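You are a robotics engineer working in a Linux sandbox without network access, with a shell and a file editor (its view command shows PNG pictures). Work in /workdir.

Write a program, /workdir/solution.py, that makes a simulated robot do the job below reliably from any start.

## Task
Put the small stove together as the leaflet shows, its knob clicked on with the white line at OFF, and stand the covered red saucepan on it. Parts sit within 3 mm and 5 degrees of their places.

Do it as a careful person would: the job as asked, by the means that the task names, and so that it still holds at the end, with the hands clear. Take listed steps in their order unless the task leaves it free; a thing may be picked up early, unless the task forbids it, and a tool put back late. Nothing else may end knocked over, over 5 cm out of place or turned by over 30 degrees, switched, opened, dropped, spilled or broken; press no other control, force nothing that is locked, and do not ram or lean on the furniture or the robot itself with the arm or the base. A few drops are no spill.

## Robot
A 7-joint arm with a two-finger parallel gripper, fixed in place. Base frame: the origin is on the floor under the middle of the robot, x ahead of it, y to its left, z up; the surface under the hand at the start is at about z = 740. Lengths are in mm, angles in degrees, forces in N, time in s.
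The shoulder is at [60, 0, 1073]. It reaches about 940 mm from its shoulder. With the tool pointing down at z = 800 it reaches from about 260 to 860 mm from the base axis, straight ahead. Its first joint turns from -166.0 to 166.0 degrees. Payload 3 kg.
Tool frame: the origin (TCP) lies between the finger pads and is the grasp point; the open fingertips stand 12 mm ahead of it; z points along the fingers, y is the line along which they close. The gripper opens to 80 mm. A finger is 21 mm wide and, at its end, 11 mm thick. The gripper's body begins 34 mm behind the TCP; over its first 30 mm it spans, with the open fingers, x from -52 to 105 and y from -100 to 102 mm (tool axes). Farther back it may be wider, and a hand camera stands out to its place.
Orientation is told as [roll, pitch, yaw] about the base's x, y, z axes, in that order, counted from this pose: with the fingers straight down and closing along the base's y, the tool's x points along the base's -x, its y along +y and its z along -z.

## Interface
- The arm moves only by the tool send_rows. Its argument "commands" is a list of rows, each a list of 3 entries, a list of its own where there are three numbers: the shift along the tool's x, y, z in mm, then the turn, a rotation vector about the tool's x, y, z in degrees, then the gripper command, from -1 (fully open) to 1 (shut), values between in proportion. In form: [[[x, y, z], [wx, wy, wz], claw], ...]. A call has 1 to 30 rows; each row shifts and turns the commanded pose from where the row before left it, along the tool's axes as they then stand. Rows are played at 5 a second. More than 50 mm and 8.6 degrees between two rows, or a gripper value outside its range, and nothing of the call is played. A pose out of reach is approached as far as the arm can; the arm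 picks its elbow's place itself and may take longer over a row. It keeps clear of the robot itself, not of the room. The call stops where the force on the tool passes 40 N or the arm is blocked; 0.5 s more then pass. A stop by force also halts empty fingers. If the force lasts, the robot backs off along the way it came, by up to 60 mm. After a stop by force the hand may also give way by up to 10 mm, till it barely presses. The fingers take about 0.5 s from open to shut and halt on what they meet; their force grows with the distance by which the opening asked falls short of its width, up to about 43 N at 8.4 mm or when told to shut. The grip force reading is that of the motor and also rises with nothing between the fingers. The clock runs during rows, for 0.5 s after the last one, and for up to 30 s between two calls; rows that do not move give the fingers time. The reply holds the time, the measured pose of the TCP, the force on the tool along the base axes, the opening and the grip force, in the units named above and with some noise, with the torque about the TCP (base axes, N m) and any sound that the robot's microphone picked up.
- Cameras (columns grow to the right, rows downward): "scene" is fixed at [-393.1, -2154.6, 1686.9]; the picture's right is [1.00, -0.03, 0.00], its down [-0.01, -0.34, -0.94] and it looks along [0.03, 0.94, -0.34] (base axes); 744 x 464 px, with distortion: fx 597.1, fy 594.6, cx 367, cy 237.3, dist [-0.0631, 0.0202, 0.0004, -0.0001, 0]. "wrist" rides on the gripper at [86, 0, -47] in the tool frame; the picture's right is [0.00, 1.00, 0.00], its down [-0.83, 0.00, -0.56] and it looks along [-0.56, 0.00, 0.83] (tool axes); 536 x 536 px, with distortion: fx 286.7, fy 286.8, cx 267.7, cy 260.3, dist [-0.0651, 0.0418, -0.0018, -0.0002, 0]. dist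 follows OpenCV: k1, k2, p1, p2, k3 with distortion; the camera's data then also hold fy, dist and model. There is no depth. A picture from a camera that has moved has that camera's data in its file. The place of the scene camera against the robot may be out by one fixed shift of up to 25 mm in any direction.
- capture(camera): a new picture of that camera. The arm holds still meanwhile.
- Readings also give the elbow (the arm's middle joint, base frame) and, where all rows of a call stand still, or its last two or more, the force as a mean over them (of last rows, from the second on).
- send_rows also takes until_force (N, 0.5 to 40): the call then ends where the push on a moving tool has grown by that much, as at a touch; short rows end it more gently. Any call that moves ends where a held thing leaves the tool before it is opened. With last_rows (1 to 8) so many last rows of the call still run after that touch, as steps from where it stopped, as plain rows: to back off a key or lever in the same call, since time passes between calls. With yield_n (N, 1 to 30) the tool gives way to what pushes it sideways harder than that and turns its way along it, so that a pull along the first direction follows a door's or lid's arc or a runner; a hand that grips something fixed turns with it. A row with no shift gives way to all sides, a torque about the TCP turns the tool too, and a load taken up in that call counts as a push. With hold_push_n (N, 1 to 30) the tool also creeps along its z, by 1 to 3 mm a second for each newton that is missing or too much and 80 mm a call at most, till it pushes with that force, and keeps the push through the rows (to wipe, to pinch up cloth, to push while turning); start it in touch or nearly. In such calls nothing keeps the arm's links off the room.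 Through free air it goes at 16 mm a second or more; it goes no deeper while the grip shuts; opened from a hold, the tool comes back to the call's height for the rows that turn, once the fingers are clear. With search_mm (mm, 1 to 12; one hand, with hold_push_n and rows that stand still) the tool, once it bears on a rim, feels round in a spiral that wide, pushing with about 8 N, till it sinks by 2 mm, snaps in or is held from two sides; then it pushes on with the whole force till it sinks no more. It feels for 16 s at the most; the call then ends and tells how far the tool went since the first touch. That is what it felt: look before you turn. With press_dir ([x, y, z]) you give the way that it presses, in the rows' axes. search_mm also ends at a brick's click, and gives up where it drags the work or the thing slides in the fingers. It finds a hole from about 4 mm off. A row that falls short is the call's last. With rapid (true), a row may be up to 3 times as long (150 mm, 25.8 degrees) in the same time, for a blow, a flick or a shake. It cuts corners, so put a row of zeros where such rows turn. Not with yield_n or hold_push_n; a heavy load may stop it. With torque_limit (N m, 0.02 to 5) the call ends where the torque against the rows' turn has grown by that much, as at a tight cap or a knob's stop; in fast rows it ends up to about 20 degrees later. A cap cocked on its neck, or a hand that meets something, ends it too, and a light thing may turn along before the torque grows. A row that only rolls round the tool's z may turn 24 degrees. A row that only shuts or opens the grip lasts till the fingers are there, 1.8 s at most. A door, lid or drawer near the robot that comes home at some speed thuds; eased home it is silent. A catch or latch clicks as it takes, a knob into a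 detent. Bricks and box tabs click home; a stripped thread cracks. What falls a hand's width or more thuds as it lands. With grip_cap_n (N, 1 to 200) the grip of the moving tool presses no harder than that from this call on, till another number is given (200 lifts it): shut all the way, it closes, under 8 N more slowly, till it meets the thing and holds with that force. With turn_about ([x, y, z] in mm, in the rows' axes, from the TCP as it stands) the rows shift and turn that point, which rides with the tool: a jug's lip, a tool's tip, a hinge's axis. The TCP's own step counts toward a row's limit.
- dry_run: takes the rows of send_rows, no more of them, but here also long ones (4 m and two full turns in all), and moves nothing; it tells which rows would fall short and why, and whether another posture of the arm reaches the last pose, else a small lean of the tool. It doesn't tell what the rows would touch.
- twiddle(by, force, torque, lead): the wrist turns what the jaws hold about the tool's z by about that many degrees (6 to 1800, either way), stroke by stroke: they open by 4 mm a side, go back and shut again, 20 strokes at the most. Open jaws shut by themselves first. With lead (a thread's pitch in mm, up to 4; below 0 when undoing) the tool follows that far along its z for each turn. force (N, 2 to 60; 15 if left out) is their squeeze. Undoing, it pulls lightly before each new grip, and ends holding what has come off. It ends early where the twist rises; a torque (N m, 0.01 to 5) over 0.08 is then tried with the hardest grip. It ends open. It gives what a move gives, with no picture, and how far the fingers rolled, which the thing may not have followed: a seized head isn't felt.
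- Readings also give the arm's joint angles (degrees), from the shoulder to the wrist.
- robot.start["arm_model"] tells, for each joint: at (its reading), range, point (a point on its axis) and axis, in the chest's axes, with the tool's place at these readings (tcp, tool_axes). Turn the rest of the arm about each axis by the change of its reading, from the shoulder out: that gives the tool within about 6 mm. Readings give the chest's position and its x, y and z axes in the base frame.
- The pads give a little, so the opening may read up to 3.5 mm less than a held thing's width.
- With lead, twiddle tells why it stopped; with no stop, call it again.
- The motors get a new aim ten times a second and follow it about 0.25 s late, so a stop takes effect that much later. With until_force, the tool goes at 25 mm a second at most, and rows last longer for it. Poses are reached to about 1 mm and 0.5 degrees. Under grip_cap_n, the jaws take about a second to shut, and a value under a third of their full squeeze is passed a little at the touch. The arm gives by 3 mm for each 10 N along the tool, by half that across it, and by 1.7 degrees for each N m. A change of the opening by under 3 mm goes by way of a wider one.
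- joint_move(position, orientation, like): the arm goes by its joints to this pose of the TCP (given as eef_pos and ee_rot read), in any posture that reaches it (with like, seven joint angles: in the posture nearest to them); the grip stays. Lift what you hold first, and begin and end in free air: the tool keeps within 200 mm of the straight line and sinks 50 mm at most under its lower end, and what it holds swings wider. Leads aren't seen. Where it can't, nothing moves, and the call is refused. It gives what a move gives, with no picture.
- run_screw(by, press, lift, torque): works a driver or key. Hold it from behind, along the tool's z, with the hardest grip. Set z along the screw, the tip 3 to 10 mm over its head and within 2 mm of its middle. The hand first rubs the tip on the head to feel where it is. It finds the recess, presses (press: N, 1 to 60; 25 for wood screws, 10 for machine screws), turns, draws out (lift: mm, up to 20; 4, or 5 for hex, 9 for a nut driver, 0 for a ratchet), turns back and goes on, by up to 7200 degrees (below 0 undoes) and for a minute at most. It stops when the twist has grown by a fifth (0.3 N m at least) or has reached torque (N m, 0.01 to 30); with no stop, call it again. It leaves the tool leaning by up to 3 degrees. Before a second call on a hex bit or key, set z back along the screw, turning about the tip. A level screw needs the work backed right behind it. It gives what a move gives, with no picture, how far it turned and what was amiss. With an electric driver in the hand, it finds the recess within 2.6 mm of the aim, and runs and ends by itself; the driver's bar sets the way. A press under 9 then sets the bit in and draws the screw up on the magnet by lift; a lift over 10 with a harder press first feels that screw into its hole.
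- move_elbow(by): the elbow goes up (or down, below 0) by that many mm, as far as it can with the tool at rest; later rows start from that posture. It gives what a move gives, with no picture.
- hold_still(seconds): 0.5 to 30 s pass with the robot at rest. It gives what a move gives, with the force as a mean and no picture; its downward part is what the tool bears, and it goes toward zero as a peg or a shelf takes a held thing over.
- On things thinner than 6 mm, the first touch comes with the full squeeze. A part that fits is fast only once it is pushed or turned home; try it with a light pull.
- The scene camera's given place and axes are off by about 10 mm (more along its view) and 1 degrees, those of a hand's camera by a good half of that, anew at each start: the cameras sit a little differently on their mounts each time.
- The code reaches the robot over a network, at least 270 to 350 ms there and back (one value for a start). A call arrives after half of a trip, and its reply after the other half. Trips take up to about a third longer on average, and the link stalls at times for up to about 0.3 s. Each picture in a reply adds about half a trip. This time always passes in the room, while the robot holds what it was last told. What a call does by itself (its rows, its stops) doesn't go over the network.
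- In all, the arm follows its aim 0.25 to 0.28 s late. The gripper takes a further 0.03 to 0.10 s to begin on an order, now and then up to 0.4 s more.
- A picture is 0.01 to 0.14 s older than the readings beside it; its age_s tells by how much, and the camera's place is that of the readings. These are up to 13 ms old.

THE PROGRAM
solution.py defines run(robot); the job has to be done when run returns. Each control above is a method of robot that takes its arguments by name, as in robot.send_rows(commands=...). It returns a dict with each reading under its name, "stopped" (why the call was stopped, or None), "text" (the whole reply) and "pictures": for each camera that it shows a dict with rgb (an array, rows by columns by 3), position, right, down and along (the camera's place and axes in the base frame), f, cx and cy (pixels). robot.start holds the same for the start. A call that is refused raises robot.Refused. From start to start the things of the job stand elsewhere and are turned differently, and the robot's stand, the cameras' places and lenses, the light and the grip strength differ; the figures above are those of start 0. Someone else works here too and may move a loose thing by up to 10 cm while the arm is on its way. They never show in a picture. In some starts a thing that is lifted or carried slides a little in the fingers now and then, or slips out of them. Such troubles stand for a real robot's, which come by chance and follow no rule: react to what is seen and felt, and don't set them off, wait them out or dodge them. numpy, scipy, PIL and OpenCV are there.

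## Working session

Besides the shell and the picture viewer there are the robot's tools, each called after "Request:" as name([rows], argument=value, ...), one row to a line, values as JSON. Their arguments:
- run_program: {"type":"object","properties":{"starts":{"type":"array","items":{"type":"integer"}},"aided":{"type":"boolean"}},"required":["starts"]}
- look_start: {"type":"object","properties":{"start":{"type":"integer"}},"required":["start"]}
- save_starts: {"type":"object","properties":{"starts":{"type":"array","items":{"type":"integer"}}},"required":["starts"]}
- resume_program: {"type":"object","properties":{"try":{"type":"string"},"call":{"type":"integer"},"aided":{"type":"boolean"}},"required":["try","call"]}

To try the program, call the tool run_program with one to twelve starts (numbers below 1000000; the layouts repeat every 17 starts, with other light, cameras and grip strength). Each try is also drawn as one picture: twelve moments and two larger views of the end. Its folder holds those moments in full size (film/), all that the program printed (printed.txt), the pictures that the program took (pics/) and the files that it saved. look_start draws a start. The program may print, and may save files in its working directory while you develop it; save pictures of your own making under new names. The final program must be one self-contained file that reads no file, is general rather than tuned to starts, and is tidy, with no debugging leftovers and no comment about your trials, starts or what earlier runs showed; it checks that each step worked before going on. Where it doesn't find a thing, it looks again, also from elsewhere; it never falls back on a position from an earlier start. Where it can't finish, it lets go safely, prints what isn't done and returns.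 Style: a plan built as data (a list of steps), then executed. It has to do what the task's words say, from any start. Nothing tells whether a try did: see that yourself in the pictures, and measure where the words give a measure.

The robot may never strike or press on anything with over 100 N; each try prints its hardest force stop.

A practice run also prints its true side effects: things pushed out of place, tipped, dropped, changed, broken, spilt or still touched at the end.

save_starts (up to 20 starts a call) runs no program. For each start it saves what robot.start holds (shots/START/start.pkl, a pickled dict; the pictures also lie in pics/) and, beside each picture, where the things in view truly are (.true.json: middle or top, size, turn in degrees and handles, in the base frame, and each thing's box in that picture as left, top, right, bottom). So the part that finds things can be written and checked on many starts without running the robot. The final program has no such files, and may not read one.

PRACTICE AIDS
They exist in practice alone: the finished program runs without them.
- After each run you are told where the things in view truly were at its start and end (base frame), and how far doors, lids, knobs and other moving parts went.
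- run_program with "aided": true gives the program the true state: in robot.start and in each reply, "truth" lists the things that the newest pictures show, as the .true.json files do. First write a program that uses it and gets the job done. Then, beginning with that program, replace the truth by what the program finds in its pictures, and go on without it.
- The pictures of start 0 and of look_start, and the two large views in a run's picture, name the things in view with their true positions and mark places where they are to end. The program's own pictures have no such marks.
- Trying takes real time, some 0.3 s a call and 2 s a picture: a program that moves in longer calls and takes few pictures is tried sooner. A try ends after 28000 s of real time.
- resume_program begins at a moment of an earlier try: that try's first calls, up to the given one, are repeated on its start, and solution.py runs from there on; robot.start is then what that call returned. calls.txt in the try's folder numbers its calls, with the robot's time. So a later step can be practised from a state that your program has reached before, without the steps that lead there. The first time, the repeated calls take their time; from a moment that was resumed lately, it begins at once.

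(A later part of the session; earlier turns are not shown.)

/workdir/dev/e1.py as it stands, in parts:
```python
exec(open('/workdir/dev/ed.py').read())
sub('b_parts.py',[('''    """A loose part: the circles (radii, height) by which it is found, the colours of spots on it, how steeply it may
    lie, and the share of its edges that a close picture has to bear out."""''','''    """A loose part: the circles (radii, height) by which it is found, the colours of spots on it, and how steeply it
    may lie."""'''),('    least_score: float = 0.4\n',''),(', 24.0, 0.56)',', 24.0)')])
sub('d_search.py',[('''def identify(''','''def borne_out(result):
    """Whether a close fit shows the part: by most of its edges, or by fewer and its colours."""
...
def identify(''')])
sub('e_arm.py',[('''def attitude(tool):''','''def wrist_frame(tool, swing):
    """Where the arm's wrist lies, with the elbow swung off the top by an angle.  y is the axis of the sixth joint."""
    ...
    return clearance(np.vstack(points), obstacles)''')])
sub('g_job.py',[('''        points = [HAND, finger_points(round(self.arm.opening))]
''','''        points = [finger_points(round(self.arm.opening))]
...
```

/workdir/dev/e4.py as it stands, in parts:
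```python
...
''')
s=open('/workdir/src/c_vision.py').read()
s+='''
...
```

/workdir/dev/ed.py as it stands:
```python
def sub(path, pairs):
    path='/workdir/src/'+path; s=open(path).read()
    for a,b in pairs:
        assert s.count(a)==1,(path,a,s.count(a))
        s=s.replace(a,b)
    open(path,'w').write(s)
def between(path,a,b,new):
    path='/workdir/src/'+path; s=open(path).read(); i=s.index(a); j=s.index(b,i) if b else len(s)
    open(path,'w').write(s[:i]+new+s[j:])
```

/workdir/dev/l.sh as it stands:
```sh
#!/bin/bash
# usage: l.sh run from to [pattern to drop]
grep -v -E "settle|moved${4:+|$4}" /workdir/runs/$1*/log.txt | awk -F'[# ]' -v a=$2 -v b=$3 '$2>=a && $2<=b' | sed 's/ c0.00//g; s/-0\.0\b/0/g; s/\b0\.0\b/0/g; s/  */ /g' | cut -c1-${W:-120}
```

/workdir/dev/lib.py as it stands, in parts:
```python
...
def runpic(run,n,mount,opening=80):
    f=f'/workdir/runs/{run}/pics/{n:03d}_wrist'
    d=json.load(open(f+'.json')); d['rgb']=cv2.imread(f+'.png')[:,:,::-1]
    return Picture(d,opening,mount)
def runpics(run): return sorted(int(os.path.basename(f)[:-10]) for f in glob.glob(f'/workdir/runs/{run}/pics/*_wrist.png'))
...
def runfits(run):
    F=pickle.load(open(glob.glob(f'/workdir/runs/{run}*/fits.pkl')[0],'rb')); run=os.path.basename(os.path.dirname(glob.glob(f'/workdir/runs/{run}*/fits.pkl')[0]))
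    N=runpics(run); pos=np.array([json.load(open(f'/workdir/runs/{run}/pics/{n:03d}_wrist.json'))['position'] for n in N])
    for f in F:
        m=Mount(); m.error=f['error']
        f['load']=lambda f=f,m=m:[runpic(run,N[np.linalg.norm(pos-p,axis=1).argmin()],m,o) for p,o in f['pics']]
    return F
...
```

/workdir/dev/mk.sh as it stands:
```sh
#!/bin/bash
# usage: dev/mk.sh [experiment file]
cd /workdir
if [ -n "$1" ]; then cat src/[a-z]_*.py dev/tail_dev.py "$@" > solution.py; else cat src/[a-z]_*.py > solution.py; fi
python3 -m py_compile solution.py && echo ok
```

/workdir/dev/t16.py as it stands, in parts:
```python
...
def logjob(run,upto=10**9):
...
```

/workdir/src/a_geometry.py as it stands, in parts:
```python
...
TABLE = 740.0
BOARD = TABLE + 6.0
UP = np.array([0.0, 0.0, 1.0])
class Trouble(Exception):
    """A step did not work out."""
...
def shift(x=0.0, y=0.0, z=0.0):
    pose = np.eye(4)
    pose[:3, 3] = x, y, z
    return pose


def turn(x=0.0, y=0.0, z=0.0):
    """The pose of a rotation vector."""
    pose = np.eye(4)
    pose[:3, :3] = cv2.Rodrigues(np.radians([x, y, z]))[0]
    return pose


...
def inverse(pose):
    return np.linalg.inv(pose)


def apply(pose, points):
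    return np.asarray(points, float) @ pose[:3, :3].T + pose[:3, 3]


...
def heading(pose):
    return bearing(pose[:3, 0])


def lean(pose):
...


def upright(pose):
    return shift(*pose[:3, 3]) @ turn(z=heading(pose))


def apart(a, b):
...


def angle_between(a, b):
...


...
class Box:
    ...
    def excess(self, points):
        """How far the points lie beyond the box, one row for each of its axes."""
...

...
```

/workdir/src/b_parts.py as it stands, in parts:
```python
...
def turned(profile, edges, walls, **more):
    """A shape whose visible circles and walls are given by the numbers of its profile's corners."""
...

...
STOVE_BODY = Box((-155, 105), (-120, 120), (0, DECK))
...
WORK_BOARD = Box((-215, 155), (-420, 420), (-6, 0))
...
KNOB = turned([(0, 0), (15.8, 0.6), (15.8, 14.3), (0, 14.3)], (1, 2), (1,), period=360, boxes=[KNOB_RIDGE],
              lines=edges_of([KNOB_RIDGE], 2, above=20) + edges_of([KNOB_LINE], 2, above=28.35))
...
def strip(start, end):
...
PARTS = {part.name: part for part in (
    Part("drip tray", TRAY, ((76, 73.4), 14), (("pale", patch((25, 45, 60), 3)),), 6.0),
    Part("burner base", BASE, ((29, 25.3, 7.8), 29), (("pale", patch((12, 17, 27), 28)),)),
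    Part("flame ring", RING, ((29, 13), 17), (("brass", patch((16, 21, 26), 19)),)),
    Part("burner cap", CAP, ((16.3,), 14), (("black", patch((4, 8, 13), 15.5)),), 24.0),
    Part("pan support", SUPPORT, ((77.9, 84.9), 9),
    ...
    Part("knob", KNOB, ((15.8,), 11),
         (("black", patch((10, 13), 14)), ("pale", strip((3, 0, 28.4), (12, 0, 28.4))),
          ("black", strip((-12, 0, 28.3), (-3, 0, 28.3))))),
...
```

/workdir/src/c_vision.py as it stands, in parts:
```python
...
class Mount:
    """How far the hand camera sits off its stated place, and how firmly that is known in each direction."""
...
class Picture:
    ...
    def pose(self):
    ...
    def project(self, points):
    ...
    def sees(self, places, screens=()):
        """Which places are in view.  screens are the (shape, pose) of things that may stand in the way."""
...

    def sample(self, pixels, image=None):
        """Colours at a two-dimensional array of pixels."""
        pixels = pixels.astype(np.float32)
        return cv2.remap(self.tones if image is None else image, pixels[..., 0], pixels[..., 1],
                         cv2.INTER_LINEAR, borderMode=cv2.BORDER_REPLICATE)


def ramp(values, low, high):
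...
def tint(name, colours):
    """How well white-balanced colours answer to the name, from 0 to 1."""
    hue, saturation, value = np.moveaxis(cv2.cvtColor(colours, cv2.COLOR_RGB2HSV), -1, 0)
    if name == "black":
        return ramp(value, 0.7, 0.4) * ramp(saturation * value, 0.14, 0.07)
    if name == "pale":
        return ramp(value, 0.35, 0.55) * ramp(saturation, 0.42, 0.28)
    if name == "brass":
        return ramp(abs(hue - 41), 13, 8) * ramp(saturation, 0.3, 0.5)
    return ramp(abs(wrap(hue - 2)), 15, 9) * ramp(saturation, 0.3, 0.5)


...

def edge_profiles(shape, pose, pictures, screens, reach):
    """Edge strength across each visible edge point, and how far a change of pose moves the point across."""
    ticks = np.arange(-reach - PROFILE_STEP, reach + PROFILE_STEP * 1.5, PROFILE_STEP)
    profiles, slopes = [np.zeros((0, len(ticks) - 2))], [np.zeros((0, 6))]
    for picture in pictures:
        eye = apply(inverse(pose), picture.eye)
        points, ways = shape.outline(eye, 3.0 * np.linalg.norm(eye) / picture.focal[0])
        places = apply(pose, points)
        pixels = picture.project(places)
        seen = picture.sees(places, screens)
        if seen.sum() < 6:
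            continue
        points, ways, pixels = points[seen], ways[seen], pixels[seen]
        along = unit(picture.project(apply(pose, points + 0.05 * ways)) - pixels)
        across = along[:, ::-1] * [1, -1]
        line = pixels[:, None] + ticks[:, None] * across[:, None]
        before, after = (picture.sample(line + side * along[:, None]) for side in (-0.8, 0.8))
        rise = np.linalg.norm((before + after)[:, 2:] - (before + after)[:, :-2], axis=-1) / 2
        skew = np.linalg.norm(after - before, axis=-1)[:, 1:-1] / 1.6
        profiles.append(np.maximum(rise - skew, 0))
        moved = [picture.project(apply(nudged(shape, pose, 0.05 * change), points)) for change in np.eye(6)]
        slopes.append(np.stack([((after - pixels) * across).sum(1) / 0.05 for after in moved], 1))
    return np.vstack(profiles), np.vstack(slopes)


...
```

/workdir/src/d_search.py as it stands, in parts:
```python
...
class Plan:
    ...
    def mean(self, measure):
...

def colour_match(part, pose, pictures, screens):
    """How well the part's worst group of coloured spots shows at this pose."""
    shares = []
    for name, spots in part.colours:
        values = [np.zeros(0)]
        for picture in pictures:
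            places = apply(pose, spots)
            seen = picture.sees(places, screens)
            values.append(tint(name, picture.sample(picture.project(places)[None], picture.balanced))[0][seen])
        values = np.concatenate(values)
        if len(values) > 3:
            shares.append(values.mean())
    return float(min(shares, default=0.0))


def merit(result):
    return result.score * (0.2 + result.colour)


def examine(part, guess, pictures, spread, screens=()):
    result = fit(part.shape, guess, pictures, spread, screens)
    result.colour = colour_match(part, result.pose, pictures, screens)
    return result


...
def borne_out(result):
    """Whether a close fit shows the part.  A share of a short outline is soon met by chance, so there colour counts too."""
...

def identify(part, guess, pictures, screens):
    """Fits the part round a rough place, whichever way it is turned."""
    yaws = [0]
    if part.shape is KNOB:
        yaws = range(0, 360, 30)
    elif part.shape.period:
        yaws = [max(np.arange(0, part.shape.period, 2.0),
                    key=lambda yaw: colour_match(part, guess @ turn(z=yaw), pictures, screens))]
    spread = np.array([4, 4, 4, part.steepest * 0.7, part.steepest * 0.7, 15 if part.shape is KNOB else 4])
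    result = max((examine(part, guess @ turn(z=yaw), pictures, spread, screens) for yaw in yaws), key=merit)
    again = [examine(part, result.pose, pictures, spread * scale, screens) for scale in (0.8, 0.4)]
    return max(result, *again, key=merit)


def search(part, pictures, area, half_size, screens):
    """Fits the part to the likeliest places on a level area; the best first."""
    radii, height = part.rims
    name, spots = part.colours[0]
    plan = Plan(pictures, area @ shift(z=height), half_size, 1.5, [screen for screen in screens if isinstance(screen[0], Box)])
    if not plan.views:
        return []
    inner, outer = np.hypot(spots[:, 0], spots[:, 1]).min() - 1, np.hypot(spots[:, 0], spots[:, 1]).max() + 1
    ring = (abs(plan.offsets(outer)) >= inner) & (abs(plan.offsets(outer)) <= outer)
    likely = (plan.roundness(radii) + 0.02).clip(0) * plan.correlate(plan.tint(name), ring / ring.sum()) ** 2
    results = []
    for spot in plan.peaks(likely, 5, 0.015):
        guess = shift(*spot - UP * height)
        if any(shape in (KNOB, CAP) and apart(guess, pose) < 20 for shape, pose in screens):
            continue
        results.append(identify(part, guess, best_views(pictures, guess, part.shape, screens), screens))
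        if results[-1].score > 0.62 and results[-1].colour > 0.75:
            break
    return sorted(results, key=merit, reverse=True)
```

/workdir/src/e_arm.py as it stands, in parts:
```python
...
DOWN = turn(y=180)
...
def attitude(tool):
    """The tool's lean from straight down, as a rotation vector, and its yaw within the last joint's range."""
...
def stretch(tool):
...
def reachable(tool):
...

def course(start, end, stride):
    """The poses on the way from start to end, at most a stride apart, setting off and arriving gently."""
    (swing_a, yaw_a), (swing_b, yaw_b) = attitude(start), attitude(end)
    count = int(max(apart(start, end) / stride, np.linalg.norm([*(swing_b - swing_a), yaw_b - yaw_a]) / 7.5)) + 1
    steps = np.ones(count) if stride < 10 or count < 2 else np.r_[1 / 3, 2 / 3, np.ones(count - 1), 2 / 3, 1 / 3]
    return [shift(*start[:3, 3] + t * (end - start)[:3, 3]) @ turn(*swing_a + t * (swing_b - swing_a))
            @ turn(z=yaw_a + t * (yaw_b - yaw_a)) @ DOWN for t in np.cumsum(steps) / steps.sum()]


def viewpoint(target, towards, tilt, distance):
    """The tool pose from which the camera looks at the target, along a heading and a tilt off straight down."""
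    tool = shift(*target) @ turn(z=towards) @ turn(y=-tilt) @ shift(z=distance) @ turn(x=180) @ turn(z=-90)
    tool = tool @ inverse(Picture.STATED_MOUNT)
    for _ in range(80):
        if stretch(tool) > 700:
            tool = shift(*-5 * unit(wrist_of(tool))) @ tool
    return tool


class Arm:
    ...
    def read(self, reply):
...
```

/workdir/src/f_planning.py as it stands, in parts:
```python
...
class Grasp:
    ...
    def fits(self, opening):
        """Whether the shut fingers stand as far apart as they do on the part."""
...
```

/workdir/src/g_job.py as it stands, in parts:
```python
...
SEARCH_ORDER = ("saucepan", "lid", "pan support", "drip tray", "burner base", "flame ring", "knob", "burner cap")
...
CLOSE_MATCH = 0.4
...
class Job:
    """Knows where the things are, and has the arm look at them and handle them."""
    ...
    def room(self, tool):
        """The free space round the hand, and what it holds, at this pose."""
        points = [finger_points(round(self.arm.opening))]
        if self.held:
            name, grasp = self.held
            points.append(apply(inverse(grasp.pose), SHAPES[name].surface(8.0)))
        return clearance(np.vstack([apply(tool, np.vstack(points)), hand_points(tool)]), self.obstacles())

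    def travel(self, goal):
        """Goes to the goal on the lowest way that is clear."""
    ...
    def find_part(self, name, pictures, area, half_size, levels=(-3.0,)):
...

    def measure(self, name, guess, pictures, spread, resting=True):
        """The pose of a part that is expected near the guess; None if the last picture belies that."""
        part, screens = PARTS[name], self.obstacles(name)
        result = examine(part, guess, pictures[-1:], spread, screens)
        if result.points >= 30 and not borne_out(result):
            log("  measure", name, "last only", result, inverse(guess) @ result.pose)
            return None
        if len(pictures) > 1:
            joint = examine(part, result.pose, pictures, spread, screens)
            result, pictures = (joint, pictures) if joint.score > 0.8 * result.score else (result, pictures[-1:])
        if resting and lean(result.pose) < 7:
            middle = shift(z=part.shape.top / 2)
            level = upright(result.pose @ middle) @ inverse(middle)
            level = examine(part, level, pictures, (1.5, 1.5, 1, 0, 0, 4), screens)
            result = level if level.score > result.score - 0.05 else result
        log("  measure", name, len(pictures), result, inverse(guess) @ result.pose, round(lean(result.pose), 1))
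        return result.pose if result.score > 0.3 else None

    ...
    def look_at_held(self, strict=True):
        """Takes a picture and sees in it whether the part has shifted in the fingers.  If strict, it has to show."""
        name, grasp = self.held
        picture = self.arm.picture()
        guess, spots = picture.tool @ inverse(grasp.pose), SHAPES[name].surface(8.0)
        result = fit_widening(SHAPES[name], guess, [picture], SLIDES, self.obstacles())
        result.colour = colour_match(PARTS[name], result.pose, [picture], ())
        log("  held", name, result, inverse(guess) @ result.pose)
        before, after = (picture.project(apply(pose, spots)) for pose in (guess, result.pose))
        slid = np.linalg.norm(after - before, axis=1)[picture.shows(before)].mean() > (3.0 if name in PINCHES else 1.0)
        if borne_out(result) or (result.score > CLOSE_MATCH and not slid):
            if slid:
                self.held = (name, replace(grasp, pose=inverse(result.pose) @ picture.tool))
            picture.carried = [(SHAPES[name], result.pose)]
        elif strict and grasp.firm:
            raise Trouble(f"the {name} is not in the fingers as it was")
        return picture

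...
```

View /workdir/pics/a.png

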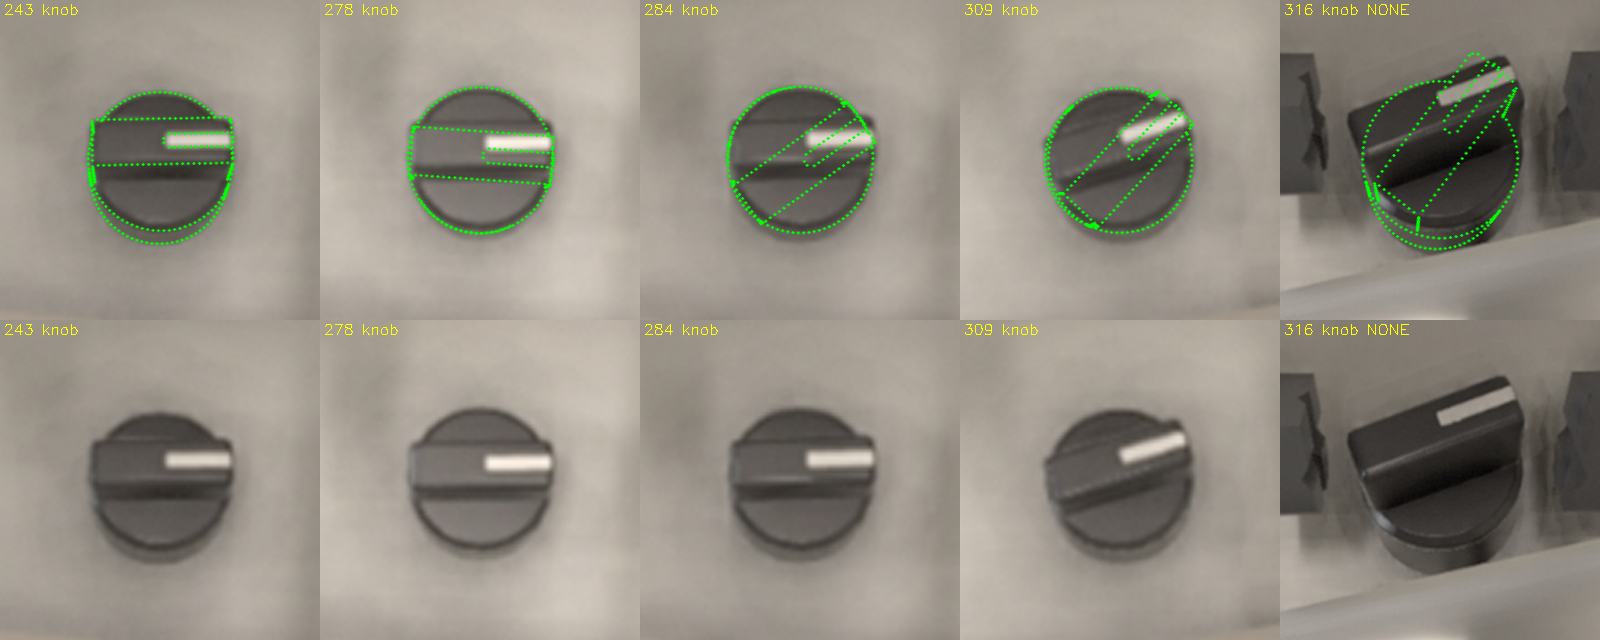

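```bash
cd /workdir && cat > /tmp/e5.py <<'EOF'
exec(open('/workdir/dev/ed.py').read())
sub('b_parts.py',[('("pale", strip((3, 0, 28.4), (12, 0, 28.4)))','("line", strip((3, 0, 28.4), (12, 0, 28.4)))')])
sub('c_vision.py',[
('''    def sample(self, pixels, image=None):
''','''    def colours(self, places):
        return self.sample(self.project(places)[None], self.balanced)

    def sample(self, pixels, image=None):
'''),
('''    if name == "brass":
''','''    if name == "line":
        return ramp(value, 1.1, 1.4)
    if name == "brass":
'''),
('''def edge_profiles(''','''def levelled(shape, pose):
    middle = shift(z=shape.top / 2)
    return upright(pose @ middle) @ inverse(middle)


def edge_profiles('''),
])
between('d_search.py','def colour_match','def examine','''def colour_match(part, pose, pictures, screens):
    """How well the part's worst group of coloured spots shows at this pose.  A line is judged against its two sides."""
    shares = []
    for name, spots in part.colours:
        values, places = [np.zeros(0)], apply(pose, spots)
        for picture in pictures:
            colours = picture.colours(places)
            if name == "line":
                colours /= 0.02 + sum(picture.colours(places + side * pose[:3, 1]) for side in (-3.2, 3.2)) / 2
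            values.append(tint(name, colours)[0][picture.sees(places, screens)])
        values = np.concatenate(values)
        if len(values) > 3:
            shares.append(values.mean())
    return float(min(shares, default=0.0))


def merit(result):
    """How good a fit is.  A part is taken to lean only where that is clearly better."""
    return result.score * (0.2 + result.colour) * (1.0 if lean(result.pose) < 0.5 else 0.9)


''')
between('d_search.py','def identify','def search','''def identify(part, guess, pictures, screens):
    """Fits the part round a rough place, level or leaning, whichever way it is turned."""
    yaws = [0]
    if part.shape is KNOB:
        yaws = range(0, 360, 30)
    elif part.shape.period:
        yaws = [max(np.arange(0, part.shape.period, 2.0),
                    key=lambda yaw: colour_match(part, guess @ turn(z=yaw), pictures, screens))]
    results = []
    for start, tilt in ((levelled(part.shape, guess), 0.0), (guess, 0.7 * part.steepest)):
        spread = np.array([4, 4, 4, tilt, tilt, 15 if part.shape is KNOB else 4])
        best = max((examine(part, start @ turn(z=yaw), pictures, spread, screens) for yaw in yaws), key=merit)
        results += [best] + [examine(part, best.pose, pictures, spread * scale, screens) for scale in (0.8, 0.4)]
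    return max(results, key=merit)


''')
sub('g_job.py',[
('''        if resting and lean(result.pose) < 7:
            middle = shift(z=part.shape.top / 2)
            level = upright(result.pose @ middle) @ inverse(middle)
            level = examine(part, level, pictures, (1.5, 1.5, 1, 0, 0, 4), screens)
            result = level if level.score > result.score - 0.05 else result
''','''        level = examine(part, levelled(part.shape, result.pose), pictures, (1.5, 1.5, 1, 0, 0, 4), screens)
        result = max(level, result, key=merit)
'''),
('def measure(self, name, guess, pictures, spread, resting=True):','def measure(self, name, guess, pictures, spread):'),
])
EOF
python3 /tmp/e5.py; cat > dev/t42.py <<'EOF'
exec(open('/workdir/dev/t12.py').read())
j=Job.__new__(Job); j.fixtures=[]; j.places={}
for run in sys.argv[1:]:
  for f in runfits(run):
    if f['name']!='knob' or len(f['pics'])>1 and f['call']>330: continue
    P=f['load'](); t=time.time(); g=f['guess']
    if len(P)==1 or f['spread'][0]==3:
        r=identify(PARTS['knob'],g,P[-1:],()); g=r.pose; s=f"id s{r.score:.2f} c{r.colour:.2f} l{lean(g):.0f} h{heading(g):.0f}"
    else: s=''
    p=j.measure('knob',g,P,f['spread'])
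    print(run[4:],f['call'],len(P),'old',None if f['pose'] is None else f"l{lean(f['pose']):.0f} h{heading(f['pose']):.0f}",s,'new',None if p is None else f"l{lean(p):.0f} h{heading(p):.1f} z{p[2,3]:.1f} c{colour_match(PARTS['knob'],p,P,()):.2f}",round(time.time()-t),flush=True)
EOF
python3 dev/t42.py 028_start13 > /tmp/o1 2>&1 & python3 dev/t42.py 028_start14 028_start16 028_start0 > /tmp/o2 2>&1; wait; cat /tmp/o1 /tmp/o2
```

```text
start13 243 1 old l0 h7 id s0.72 c0.93 l0 h7 new l0 h7.2 z745.6 c0.93 3
start13 245 2 old l0 h7  new l0 h7.4 z746.3 c0.94 0
start13 249 3 old l0 h8  new l0 h8.1 z745.9 c0.86 0
start13 278 1 old l8 h3 id s0.75 c0.59 l0 h7 new l0 h6.8 z747.2 c0.59 2
start13 281 2 old l11 h-175 id s0.75 c0.72 l0 h7 new l0 h7.1 z747.2 c0.65 2
start13 284 3 old l18 h40 id s0.75 c0.89 l0 h7 new l0 h7.3 z746.7 c0.76 3
start13 287 4 old l11 h-174 id s0.74 c0.86 l0 h10 new l0 h7.5 z746.4 c0.79 3
start13 306 1 old l19 h42 id s0.73 c0.91 l0 h7 new l0 h6.9 z747.0 c0.91 3
start13 309 2 old l17 h37 id s0.74 c0.94 l0 h8 new l0 h7.2 z746.7 c0.92 3
start13 311 3 old l15 h41  new l18 h41.7 z743.4 c0.50 1
start13 316 4 old None  new None 0
start13 346 1 old l8 h167 id s0.76 c0.58 l0 h8 new l0 h7.6 z746.7 c0.58 1
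start13 378 1 old l9 h-174 id s0.77 c0.53 l0 h7 new l0 h7.2 z746.9 c0.53 1
start13 419 1 old l9 h156 id s0.74 c0.43 l0 h7 new l0 h7.0 z747.0 c0.43 1
start13 443 1 old l11 h-175 id s0.73 c0.76 l0 h8 new l0 h7.9 z747.4 c0.76 1
start13 467 1 old l11 h-175 id s0.74 c0.81 l0 h8 new l0 h7.2 z747.0 c0.81 1
start13 508 1 old l9 h-174 id s0.75 c0.46 l0 h7 new l0 h6.9 z746.6 c0.46 1
start13 533 1 old l12 h38 id s0.75 c0.85 l0 h8 new l0 h8.1 z746.7 c0.85 1
start13 563 1 old l21 h49 id s0.76 c0.92 l0 h8 new l0 h7.5 z746.1 c0.92 1
start13 602 1 old l0 h5 id s0.76 c0.50 l0 h7 new l0 h7.1 z748.2 c0.50 1
start14 222 1 old l7 h71 id s0.68 c0.85 l0 h68 new l0 h68.4 z742.4 c0.85 2
start14 224 2 old l0 h67  new l0 h66.7 z740.9 c0.89 0
start14 228 3 old l0 h67  new l0 h66.6 z740.2 c0.92 1
start14 250 2 old l0 h0  new l0 h0.3 z824.0 c0.79 1
start16 227 1 old l0 h-83 id s0.61 c0.94 l0 h-87 new l0 h-84.1 z741.0 c0.94 3
start16 229 2 old l0 h-83  new l0 h-82.7 z739.9 c0.96 0
start16 233 3 old l0 h-85  new l0 h-84.9 z740.1 c0.96 0
start16 250 2 old l0 h166  new l0 h166.0 z745.6 c0.95 0
start16 265 1 old l0 h167 id s0.77 c0.94 l0 h167 new l0 h167.5 z745.6 c0.94 3
start16 267 2 old l0 h164  new l0 h163.7 z746.0 c0.97 1
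start16 271 3 old l0 h164  new l0 h164.6 z746.3 c0.98 1
start16 294 2 old l0 h44  new l0 h44.0 z822.4 c0.97 0
start0 268 1 old l0 h-132 id s0.76 c0.95 l0 h-132 new l0 h-131.6 z746.4 c0.95 2
start0 270 2 old l0 h-132  new l0 h-131.8 z746.0 c0.94 0
start0 274 3 old l0 h-129  new l0 h-129.0 z745.6 c0.91 1
start0 291 2 old l0 h-31  new l0 h-31.2 z746.5 c0.92 0
start0 308 1 old l0 h-34 id s0.70 c0.94 l0 h-33 new l0 h-33.3 z745.4 c0.94 3
start0 310 2 old l0 h-32  new l0 h-32.3 z745.8 c0.96 1
start0 314 3 old l0 h-32  new l0 h-31.8 z745.9 c0.97 1
```

```bash
cd /workdir && cat > dev/t43.py <<'EOF'
exec(open('/workdir/dev/t16.py').read().split('if len(sys.argv)')[0])
def survey(run):
    L=open(f'/workdir/runs/{run}/log.txt').read(); upto=int(re.search(r'#(\d+) found',L)[1])
    j=logjob(run,upto); old={k:v for k,v in j.places.items() if k in PARTS}
    for k in old: del j.places[k]
    m=Mount(); m.error=runfits(run)[0]['error']
    N=[n for n in runpics(run) if n>0]; calls=open(f'/workdir/runs/{run}/calls.txt').read().split('\n')
    k=sum('capture' in l for l in calls[:upto+1])
    return j,old,[runpic(run,n,m) for n in N[:k]]
if __name__=='__main__' and len(sys.argv)>1:
  for run in sys.argv[1:]:
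    j,old,P=survey(run); o=[]
    def log(*w):
        if w[0]=='found': o.append(f"{w[1].split()[-1]} s{w[2].score:.2f} c{w[2].colour:.2f} l{lean(w[3]):.0f} d{apart(j.places[w[1]],old[w[1]]) if w[1] in old else -1:.1f}")
    for name in SEARCH_ORDER: j.find_part(name,P,j.stove,(270,600))
    print(run,len(P),' | '.join(o),flush=True)
EOF
python3 dev/t43.py 028_start13 028_start0 > /tmp/o1 2>&1 & python3 dev/t43.py 028_start14 028_start16 > /tmp/o2 2>&1; wait; cat /tmp/o1 /tmp/o2
```

```text
028_start13 11 saucepan s0.78 c0.78 l0 d0.4 | lid s0.84 c0.86 l0 d0.4 | support s0.45 c0.92 l0 d4.7 | tray s0.76 c1.00 l0 d0.5 | base s0.73 c1.00 l0 d0.5 | ring s0.68 c0.97 l0 d0.5 | knob s0.68 c0.95 l0 d0.4 | cap s0.76 c0.93 l0 d1.2
028_start0 11 saucepan s0.78 c0.76 l0 d0.4 | lid s0.85 c0.80 l0 d0.3 | support s0.63 c0.80 l0 d0.5 | tray s0.76 c1.00 l0 d0.1 | base s0.70 c1.00 l0 d0.3 | ring s0.72 c0.97 l0 d0.4 | knob s0.64 c0.95 l0 d0.5 | cap s0.90 c0.83 l0 d0.4
028_start14 11 saucepan s0.80 c0.76 l0 d0.7 | lid s0.86 c0.85 l0 d0.7 | support s0.69 c0.86 l0 d0.8 | tray s0.79 c1.00 l0 d0.6 | base s0.76 c1.00 l0 d0.6 | ring s0.72 c1.00 l0 d0.4 | knob s0.66 c0.91 l0 d0.7 | cap s0.85 c0.85 l0 d0.7
028_start16 11 saucepan s0.72 c0.91 l0 d0.7 | lid s0.84 c0.93 l0 d0.9 | support s0.64 c0.79 l3 d0.8 | tray s0.73 c1.00 l0 d0.7 | base s0.63 c0.99 l0 d0.8 | ring s0.74 c0.90 l0 d1.3 | knob s0.63 c0.90 l0 d1.3 | cap s0.89 c0.98 l0 d1.1
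```

```bash
cd /workdir && cat > /tmp/e6.py <<'EOF'
exec(open('/workdir/dev/ed.py').read())
between('e_arm.py','def course(','def viewpoint','''def course(start, end, stride):
    """The poses on the way from start to end, at most a stride apart, setting off and arriving gently.

    Where the arm can do it, the tool's lean turns with its yaw, which keeps a held thing level.
    """
    (swing_a, yaw_a), (swing_b, yaw_b) = attitude(start), attitude(end)
    own_a, own_b = apply(turn(z=-yaw_a), swing_a), apply(turn(z=-yaw_b), swing_b)
    turning = np.hypot(max(np.linalg.norm(swing_b - swing_a), np.linalg.norm(own_b - own_a)), yaw_b - yaw_a)
    count = int(max(apart(start, end) / stride, turning / 7.2)) + 1
    steps = np.ones(count) if stride < 10 or count < 2 else np.r_[1 / 3, 2 / 3, np.ones(count - 1), 2 / 3, 1 / 3]
    stages = [(t, shift(*start[:3, 3] + t * (end - start)[:3, 3]), turn(z=yaw_a + t * (yaw_b - yaw_a)))
              for t in np.cumsum(steps) / steps.sum()]
    level = [place @ yaw @ turn(*own_a + t * (own_b - own_a)) @ DOWN for t, place, yaw in stages]
    if all(reachable(pose) and stretch(pose) < max(700, stretch(start), stretch(end)) + 1 for pose in level):
        return level
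    return [place @ turn(*swing_a + t * (swing_b - swing_a)) @ yaw @ DOWN for t, place, yaw in stages]


''')
sub('g_job.py',[
('''        name, grasp = self.held
        picture = self.arm.picture()
''','''        name, grasp = self.held
        if not grasp.fits(self.arm.opening):
            raise Trouble(f"the {name} has left the fingers")
        picture = self.arm.picture()
'''),
])
EOF
python3 /tmp/e6.py; cat > /tmp/t.py <<'EOF'
exec(open('/workdir/dev/lib.py').read())
rng=np.random.default_rng(1); worst=0; n=0; lev=0
while n<400:
    a,b=[shift(rng.uniform(300,750),rng.uniform(-400,600),rng.uniform(780,1100))@turn(z=rng.uniform(-180,180))@turn(*rng.normal(size=2)*22,0)@DOWN for _ in 'ab']
    if not(reachable(a) and reachable(b)): continue
    n+=1; P=[a]+course(a,b,45); worst=max(worst,max(angle_between(p,q) for p,q in zip(P,P[1:]))); assert apart(P[-1],b)<1e-6 and angle_between(P[-1],b)<1e-4
print(worst)
EOF
python3 /tmp/t.py; dev/mk.sh dev/full.py
```

```text
7.297190240490348
ok
```

Request:
run_program(starts=[13,19,25,27], aided=true)

```text
start 13: the program ran to its end; ended at 828 s after 456 calls; force stops 0; side effects: none; picture: runs/029_start13/film.png
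truly, at the start (base frame, mm): small steel stove middle [537.0, 8.0, 794.0], turned -90.0 degrees; drip tray middle [452.0, 246.0, 753.0], turned 90.0 degrees; burner base middle [569.0, -430.0, 755.0], turned 30.0 degrees; brass flame ring middle [761.0, -189.0, 750.0], turned -3.0 degrees; burner cap middle [414.0, 479.0, 748.0], turned 158.0 degrees; small pan support middle [661.0, 401.0, 777.0], turned -149.0 degrees; red saucepan middle [452.0, -259.0, 787.0], turned -90.0 degrees; red saucepan lid middle [622.0, -204.0, 764.0], turned 90.0 degrees; stove knob middle [628.0, 181.0, 760.0], turned -84.0 degrees; white work board middle [532.0, 18.0, 743.0], turned -90.0 degrees
truly, at the end (base frame, mm): small steel stove middle [537.0, 8.0, 794.0], turned -90.0 degrees; drip tray middle [562.0, 19.0, 828.0], turned 15.0 degrees; burner base middle [562.0, 18.0, 840.0], turned 75.0 degrees; brass flame ring middle [561.0, 18.0, 859.0], turned 12.0 degrees; small pan support middle [562.0, 18.0, 853.0], turned 180.0 degrees; red saucepan middle [581.0, 71.0, 926.0], turned 70.0 degrees; red saucepan lid middle [562.0, 17.0, 967.0], turned -167.0 degrees; stove knob middle [439.0, -64.0, 837.0], turned -91.0 degrees; white work board middle [532.0, 18.0, 743.0], turned -90.0 degrees
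#236 TROUBLE the knob is not where it was
#389 TROUBLE the arm was stopped: stopped in row 2: the held thing left the tool; the commanded pose is now the measured one
The stove is put together and the covered saucepan stands on it.
cpu 135
tray 1.1/0 | base 0.5/0 | ring 0.5/0 | cap 1.1/0 | support 0.5/0/0d | knob 0.5/0/-1d | saucepan 1.5/0/0d | lid 1.1/0

start 19: the program ran to its end; ended at 682 s after 377 calls; force stops 0; side effects: none; picture: runs/029_start19/film.png
truly, at the start (base frame, mm): small steel stove middle [303.0, 385.0, 794.0], turned -45.0 degrees; drip tray middle [6.0, 517.0, 753.0], turned 30.0 degrees; burner base middle [690.0, 178.0, 759.0], turned 28.0 degrees; brass flame ring middle [667.0, 281.0, 755.0], turned 62.0 degrees; small pan support middle [140.0, 752.0, 777.0], turned -54.0 degrees; red saucepan middle [432.0, 136.0, 787.0], turned -45.0 degrees; red saucepan lid middle [513.0, 296.0, 764.0], turned 135.0 degrees
truly, at the end (base frame, mm): small steel stove middle [303.0, 385.0, 794.0], turned -45.0 degrees; drip tray middle [313.0, 411.0, 828.0], turned -30.0 degrees; burner base middle [314.0, 411.0, 840.0], turned 72.0 degrees; brass flame ring middle [314.0, 411.0, 859.0], turned 106.0 degrees; small pan support middle [314.0, 410.0, 853.0], turned -45.0 degrees; red saucepan middle [291.0, 461.0, 926.0], turned 115.0 degrees; red saucepan lid middle [315.0, 410.0, 967.0], turned -105.0 degrees; stove knob middle [284.0, 265.0, 837.0], turned -45.0 degrees; white work board middle [293.0, 389.0, 743.0], turned -45.0 degrees
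The stove is put together and the covered saucepan stands on it.
cpu 111
tray 1.6/0 | base 1.8/0 | ring 1.8/0 | cap 1.0/0 | support 1.0/0/0d | knob 0.6/0/0d | saucepan 2.5/0/0d | lid 1.8/0

start 25: the program ran to its end; ended at 813 s after 419 calls; force stops 0; side effects: none; picture: runs/029_start25/film.png
truly, at the start (base frame, mm): small steel stove middle [369.0, 464.0, 794.0], turned -45.0 degrees; drip tray middle [140.0, 572.0, 753.0], turned 135.0 degrees; burner base middle [704.0, 167.0, 755.0], turned -135.0 degrees; brass flame ring middle [747.0, 344.0, 756.0], turned -71.0 degrees; burner cap middle [-5.0, 588.0, 754.0], turned 4.0 degrees; small pan support middle [80.0, 806.0, 777.0], turned 70.0 degrees; red saucepan middle [498.0, 215.0, 787.0], turned -45.0 degrees; red saucepan lid middle [579.0, 374.0, 764.0], turned 135.0 degrees; stove knob middle [450.0, 629.0, 760.0], turned -121.0 degrees
truly, at the end (base frame, mm): small steel stove middle [369.0, 464.0, 794.0], turned -45.0 degrees; drip tray middle [378.0, 489.0, 828.0], turned 61.0 degrees; burner base middle [379.0, 488.0, 840.0], turned -89.0 degrees; brass flame ring middle [379.0, 488.0, 859.0], turned 168.0 degrees; small pan support middle [379.0, 489.0, 853.0], turned 45.0 degrees; red saucepan middle [355.0, 540.0, 926.0], turned 115.0 degrees; red saucepan lid middle [379.0, 488.0, 967.0], turned -105.0 degrees; stove knob middle [350.0, 343.0, 837.0], turned -45.0 degrees; white work board middle [358.0, 467.0, 743.0], turned -45.0 degrees
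#96 TROUBLE the drip tray is not where it was
#284 TROUBLE the knob is not in the fingers as it was
#288 TROUBLE the knob is not in the fingers as it was
The stove is put together and the covered saucepan stands on it.
cpu 161
tray 1.4/0 | base 0.5/0 | ring 0.5/0 | cap 0.5/0 | support 0.7/0/0d | knob 0.5/0/0d | saucepan 1.0/0/0d | lid 0.5/0

start 27: the program ran to its end; ended at 913 s after 454 calls; force stops 0; side effects: none; picture: runs/029_start27/film.png
truly, at the start (base frame, mm): small steel stove middle [409.0, 421.0, 794.0], turned -45.0 degrees; drip tray middle [168.0, 511.0, 753.0], turned 45.0 degrees; burner base middle [741.0, 136.0, 755.0], turned 85.0 degrees; brass flame ring middle [824.0, 252.0, 754.0], turned -91.0 degrees; burner cap middle [14.0, 567.0, 754.0], turned 61.0 degrees; small pan support middle [223.0, 752.0, 778.0], turned -175.0 degrees; red saucepan middle [538.0, 172.0, 787.0], turned -45.0 degrees; red saucepan lid middle [619.0, 331.0, 764.0], turned 135.0 degrees
truly, at the end (base frame, mm): small steel stove middle [409.0, 421.0, 794.0], turned -45.0 degrees; drip tray middle [419.0, 446.0, 828.0], turned -29.0 degrees; burner base middle [420.0, 445.0, 840.0], turned 131.0 degrees; brass flame ring middle [420.0, 446.0, 859.0], turned 142.0 degrees; small pan support middle [419.0, 447.0, 853.0], turned 135.0 degrees; red saucepan middle [396.0, 499.0, 926.0], turned 114.0 degrees; red saucepan lid middle [419.0, 446.0, 967.0], turned -117.0 degrees; stove knob middle [391.0, 301.0, 837.0], turned -45.0 degrees; white work board middle [399.0, 424.0, 743.0], turned -45.0 degrees
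#109 TROUBLE the arm was stopped: stopped in row 5: the held thing left the tool; the commanded pose is now the measured one
#314 TROUBLE the arm was stopped: stopped in row 30: the held thing left the tool; the commanded pose is now the measured one
The stove is put together and the covered saucepan stands on it.
cpu 177
tray 0.7/0 | base 0.8/0 | ring 1.0/0 | cap 1.0/0 | support 1.6/0/0d | knob 0.9/0/0d | saucepan 0.7/0/-1d | lid 0.7/0
```

```bash
cd /workdir; cp solution.py dev/sol_029.py; W=125 dev/l.sh 029_start13 222 262 "remeasure" | head -24; echo; W=125 dev/l.sh 029_start25 270 312 "remeasure" | head -30
```

```text
#224 measure pan support 2 [s0.71 c0.99 n1537] (0 0.4 -0.5|0.2 0 0) 0.1
#224 seated (0.6 0 -0.4|0 -0.1 -0.2)
#224 STEP knob 1
#226 grasp knob 14.9 (628.5 180.3 776.7|-16.7 15.1 94.5) 28.8 True
#228 measure knob 1 [s0.76 c0.90 n121] (0 0 0.2|0 0 -0.1) 0
#230 measure knob 2 [s0.74 c0.94 n289] (0 0 -0.4|0 0 0.2) 0
#235 at grasp None (-0.4 -0.1 0.5|-0.1 0 -0.2)
#236 measure knob last only [s0.02 n115] (-0.1 -0.3 0|0.2 0 -0.1)
#236 TROUBLE the knob is not where it was
#249 STEP knob 2
#259 found knob [s0.65 c0.96 n231] (121.0 175.6 0.1|0 0 3.0)
#261 grasp knob 14.02 (683.4 193.1 777.4|-16.2 15.4 92.0) 28.8 True

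#270 measure pan support 2 [s0.67 c0.99 n1606] (-0.3 0.3 -1.1|0 -0.2 0) 0.3
#270 seated (1.3 0.1 -0.8|0.2 -0.3 -89.8)
#270 STEP knob 1
#272 grasp knob 0.65 (232.9 463.3 850.2|3.8 -9.5 43.1) 11 True
#274 measure knob 1 [s0.62 c0.95 n123] (0 0 0|-0.4 0.1 -1.1) 0.4
#276 measure knob 2 [s0.64 c0.97 n355] (-0.7 0 1.9|0.4 -0.1 0.8) 0
#279 at grasp stopped in row 11: (-0.9 -0.8 0.8|0.2 -0.1 -0.1)
#280 measure knob 3 [s0.57 c0.84 n604] (-1.2 0 1.6|0 0 0) 0
#281 gripped 9.7 [0.4 0 3.5] (-0.3 0.1 -1.2|-0.1 -0.1 0.1)
#284 held knob [s0.50 c0.14 n155] (0.7 -0.3 -1.6|-0.3 -1.1 0.6)
#284 TROUBLE the knob is not in the fingers as it was
#284 STEP knob 2
#288 held knob [s0.54 c0.22 n155] (0.8 -0.3 -1.8|-0.7 -0.6 0.2)
#288 TROUBLE the knob is not in the fingers as it was
#290 STEP knob 3
#294 held knob [s0.62 c0.84 n156] (0.4 -0.3 -1.6|-0.5 -0.3 -0.2)
#296 down stopped in row 25: [0.2 -0.1 0.5] (-0.1 0.2 0.2|-0.1 -0.2 -0.1)
#303 measure knob 2 [s0.65 c0.97 n356] (0.5 -0.1 -1.5|0.1 0.2 0.1) 0
#303 STEP knob 4
#305 grasp knob 0.15 (26.2 601.4 775.2|0 0 135.1) 11 True
#307 measure knob 1 [s0.60 c0.94 n117] (0 0 -0.1|0 0 0.3) 0
#309 measure knob 2 [s0.62 c0.97 n288] (0.1 0.3 0.6|0 -0.4 -2.4) 0.4
#312 at grasp None (-0.1 0.1 -0.4|-0.1 0.2 -0.1)
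```

```bash
cd /workdir && cat > /tmp/e7.py <<'EOF'
exec(open('/workdir/dev/ed.py').read())
sub('g_job.py',[
('''        level = examine(part, levelled(part.shape, result.pose), pictures, (1.5, 1.5, 1, 0, 0, 4), screens)
        result = max(level, result, key=merit)
''','''        if not tumbled(result.pose):
            level = levelled(part.shape, result.pose)
            sight = apply(level, UP * part.shape.height) - pictures[-1].eye
            drop = self.ground(level) - level[2, 3]
            loose = abs(drop) < 4 and all(apart(level, self.places[post]) > 20 for post in ("burner tube", "spindle"))
            level = shift(*loose * drop * sight / sight[2]) @ level
            result = max(examine(part, level, pictures, (1.5, 1.5, 0.2 if loose else 1, 0, 0, 4), screens), result, key=merit)
'''),
('''    def measure(self, name, guess, pictures, spread):
        """The pose of a part that is expected near the guess; None if the last picture belies that."""
''','''    def ground(self, place):
        """The height of the stove's deck, the board or the table at a place."""
        spot = apply(inverse(self.stove), place[:3, 3])
        return max([TABLE] + [BOARD + box.high[2] for box in (STOVE_BODY, WORK_BOARD) if box.excess(spot)[:2].max() < 0])

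    def measure(self, name, guess, pictures, spread):
        """The pose of a part that is expected near the guess; None if the last picture belies that.

        Unless the pictures speak against it, the part stands level and, if it is loose, on the ground.
        """
'''),
('''        if borne_out(result) or (result.score > CLOSE_MATCH and not slid):
''','''        if borne_out(result) or result.score > (0.46 if slid else 0.36):
'''),
])
sub('a_geometry.py',[
('''def upright(pose):
''','''def tumbled(pose):
    return lean(pose) > 40


def upright(pose):
'''),
])
EOF
python3 /tmp/e7.py; sed -n 1,30p runs/029_start25/calls.txt | cut -c1-100 | head -5; grep -E "STEP| stove \(" runs/029_start19/log.txt | tr '\n' ' '; grep found runs/029_start19/log.txt | cut -c1-100
```

```text
1 0.9 s send_rows
2 3.0 s send_rows
3 3.4 s dry_run
4 7.1 s send_rows
5 7.5 s capture
#65 stove (313.4 410.5 746.0|0.0 0.0 44.9) #65 STEP drip tray 1 #97 STEP burner base 1 #128 STEP flame ring 1 #162 STEP burner cap 1 #193 STEP pan support 1 #225 STEP knob 1 #262 STEP knob 2 #303 STEP saucepan 1 #335 STEP lid 1 #38 found saucepan [s0.79 c0.73 n1211] (-109.6 -220.0 0.0|0.0 -0.0 -90.0)
#38 found lid [s0.87 c0.88 n467] (60.3 -221.9 -0.2|0.2 -0.0 -44.9)
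#38 found pan support [s0.68 c0.91 n1784] (116.6 364.5 -0.8|-1.1 3.1 35.6)
#38 found drip tray [s0.78 c1.00 n1198] (-142.5 293.1 -0.2|0.3 0.2 -44.9)
#38 found burner base [s0.77 c0.97 n545] (102.8 -426.4 -1.1|11.9 4.9 -44.7)
#38 found flame ring [s0.60 c0.97 n412] (156.4 -340.6 -0.1|-6.0 14.4 -44.6)
#38 found knob [s0.77 c0.77 n261] (-2.5 164.1 0.1|0.0 -0.0 -38.6)
#38 found burner cap [s0.95 c0.91 n109] (121.7 159.3 -0.1|-0.0 0.0 -44.9)
```

```bash
cd /workdir; ls; wc -l src/*.py; cat dev/mk.sh; cat dev/full.py; ls runs | tail -20
```

```text
__pycache__
all_truth.txt
dev
pics
runs
shots
solution.py
src
start0
  218 src/a_geometry.py
   82 src/b_parts.py
  298 src/c_vision.py
  186 src/d_search.py
  193 src/e_arm.py
  148 src/f_planning.py
  604 src/g_job.py
   13 src/z_run.py
 1742 total
#!/bin/bash
# usage: dev/mk.sh [experiment file]
cd /workdir
if [ -n "$1" ]; then cat src/[a-z]_*.py dev/tail_dev.py "$@" > solution.py; else cat src/[a-z]_*.py > solution.py; fi
python3 -m py_compile solution.py && echo ok
_lines = []
def log(*words):
    line = f"#{CALLS[0]} " + " ".join(map(_fmt, words)); _lines.append(line)
    open("log.txt", "w").write("\n".join(_lines) + "\n")
    if words and str(words[0]).startswith("TROUBLE"): print(line[:130])
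_run = run
def run(robot):
    _run(Counting(robot)); print("cpu", round(time.process_time()))
    if "small steel stove" in TRUTH:
        st = TRUTH["small steel stove"]; F = shift(*st["centre"][:2], 746) @ turn(z=st["yaw"] + 90) @ shift(24.5, 10, 0); o = []
        for n, back, x, y, z, yaw, per in (("drip tray",0,0,0,828,0,0),("burner base",0,0,0,840,0,0),("brass flame ring",0,0,0,859,0,0),("burner cap",0,0,0,871,0,0),("small pan support",0,0,0,853,0,90),("stove knob",0,-123,-82,837,0,360),("red saucepan",58,0,0,926,160,360),("red saucepan lid",0,0,0,967,0,0)):
            t = TRUTH.get(n)
            if t is None: o.append("?"); continue
            c = np.array(t["centre"]) - back * turn(z=t["yaw"])[:3, 0]
            o.append(f"{n.split()[-1]} {np.hypot(*(c - apply(F, (x, y, 0)))[:2]):.1f}/{c[2] - z:.0f}" + (f"/{wrap(t['yaw'] - st['yaw'] - yaw, per):.0f}d" if per else "") + (f" TILT{t['tilt']}" if t.get("tilt") else ""))
        print(" | ".join(o))
023_start5
023_start9
024_start0
025_start0
026_start3
026_start4
026_start5
026_start6
027_start11
027_start12
027_start3
027_start5
028_start0
028_start13
028_start14
028_start16
029_start13
029_start19
029_start25
029_start27
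```

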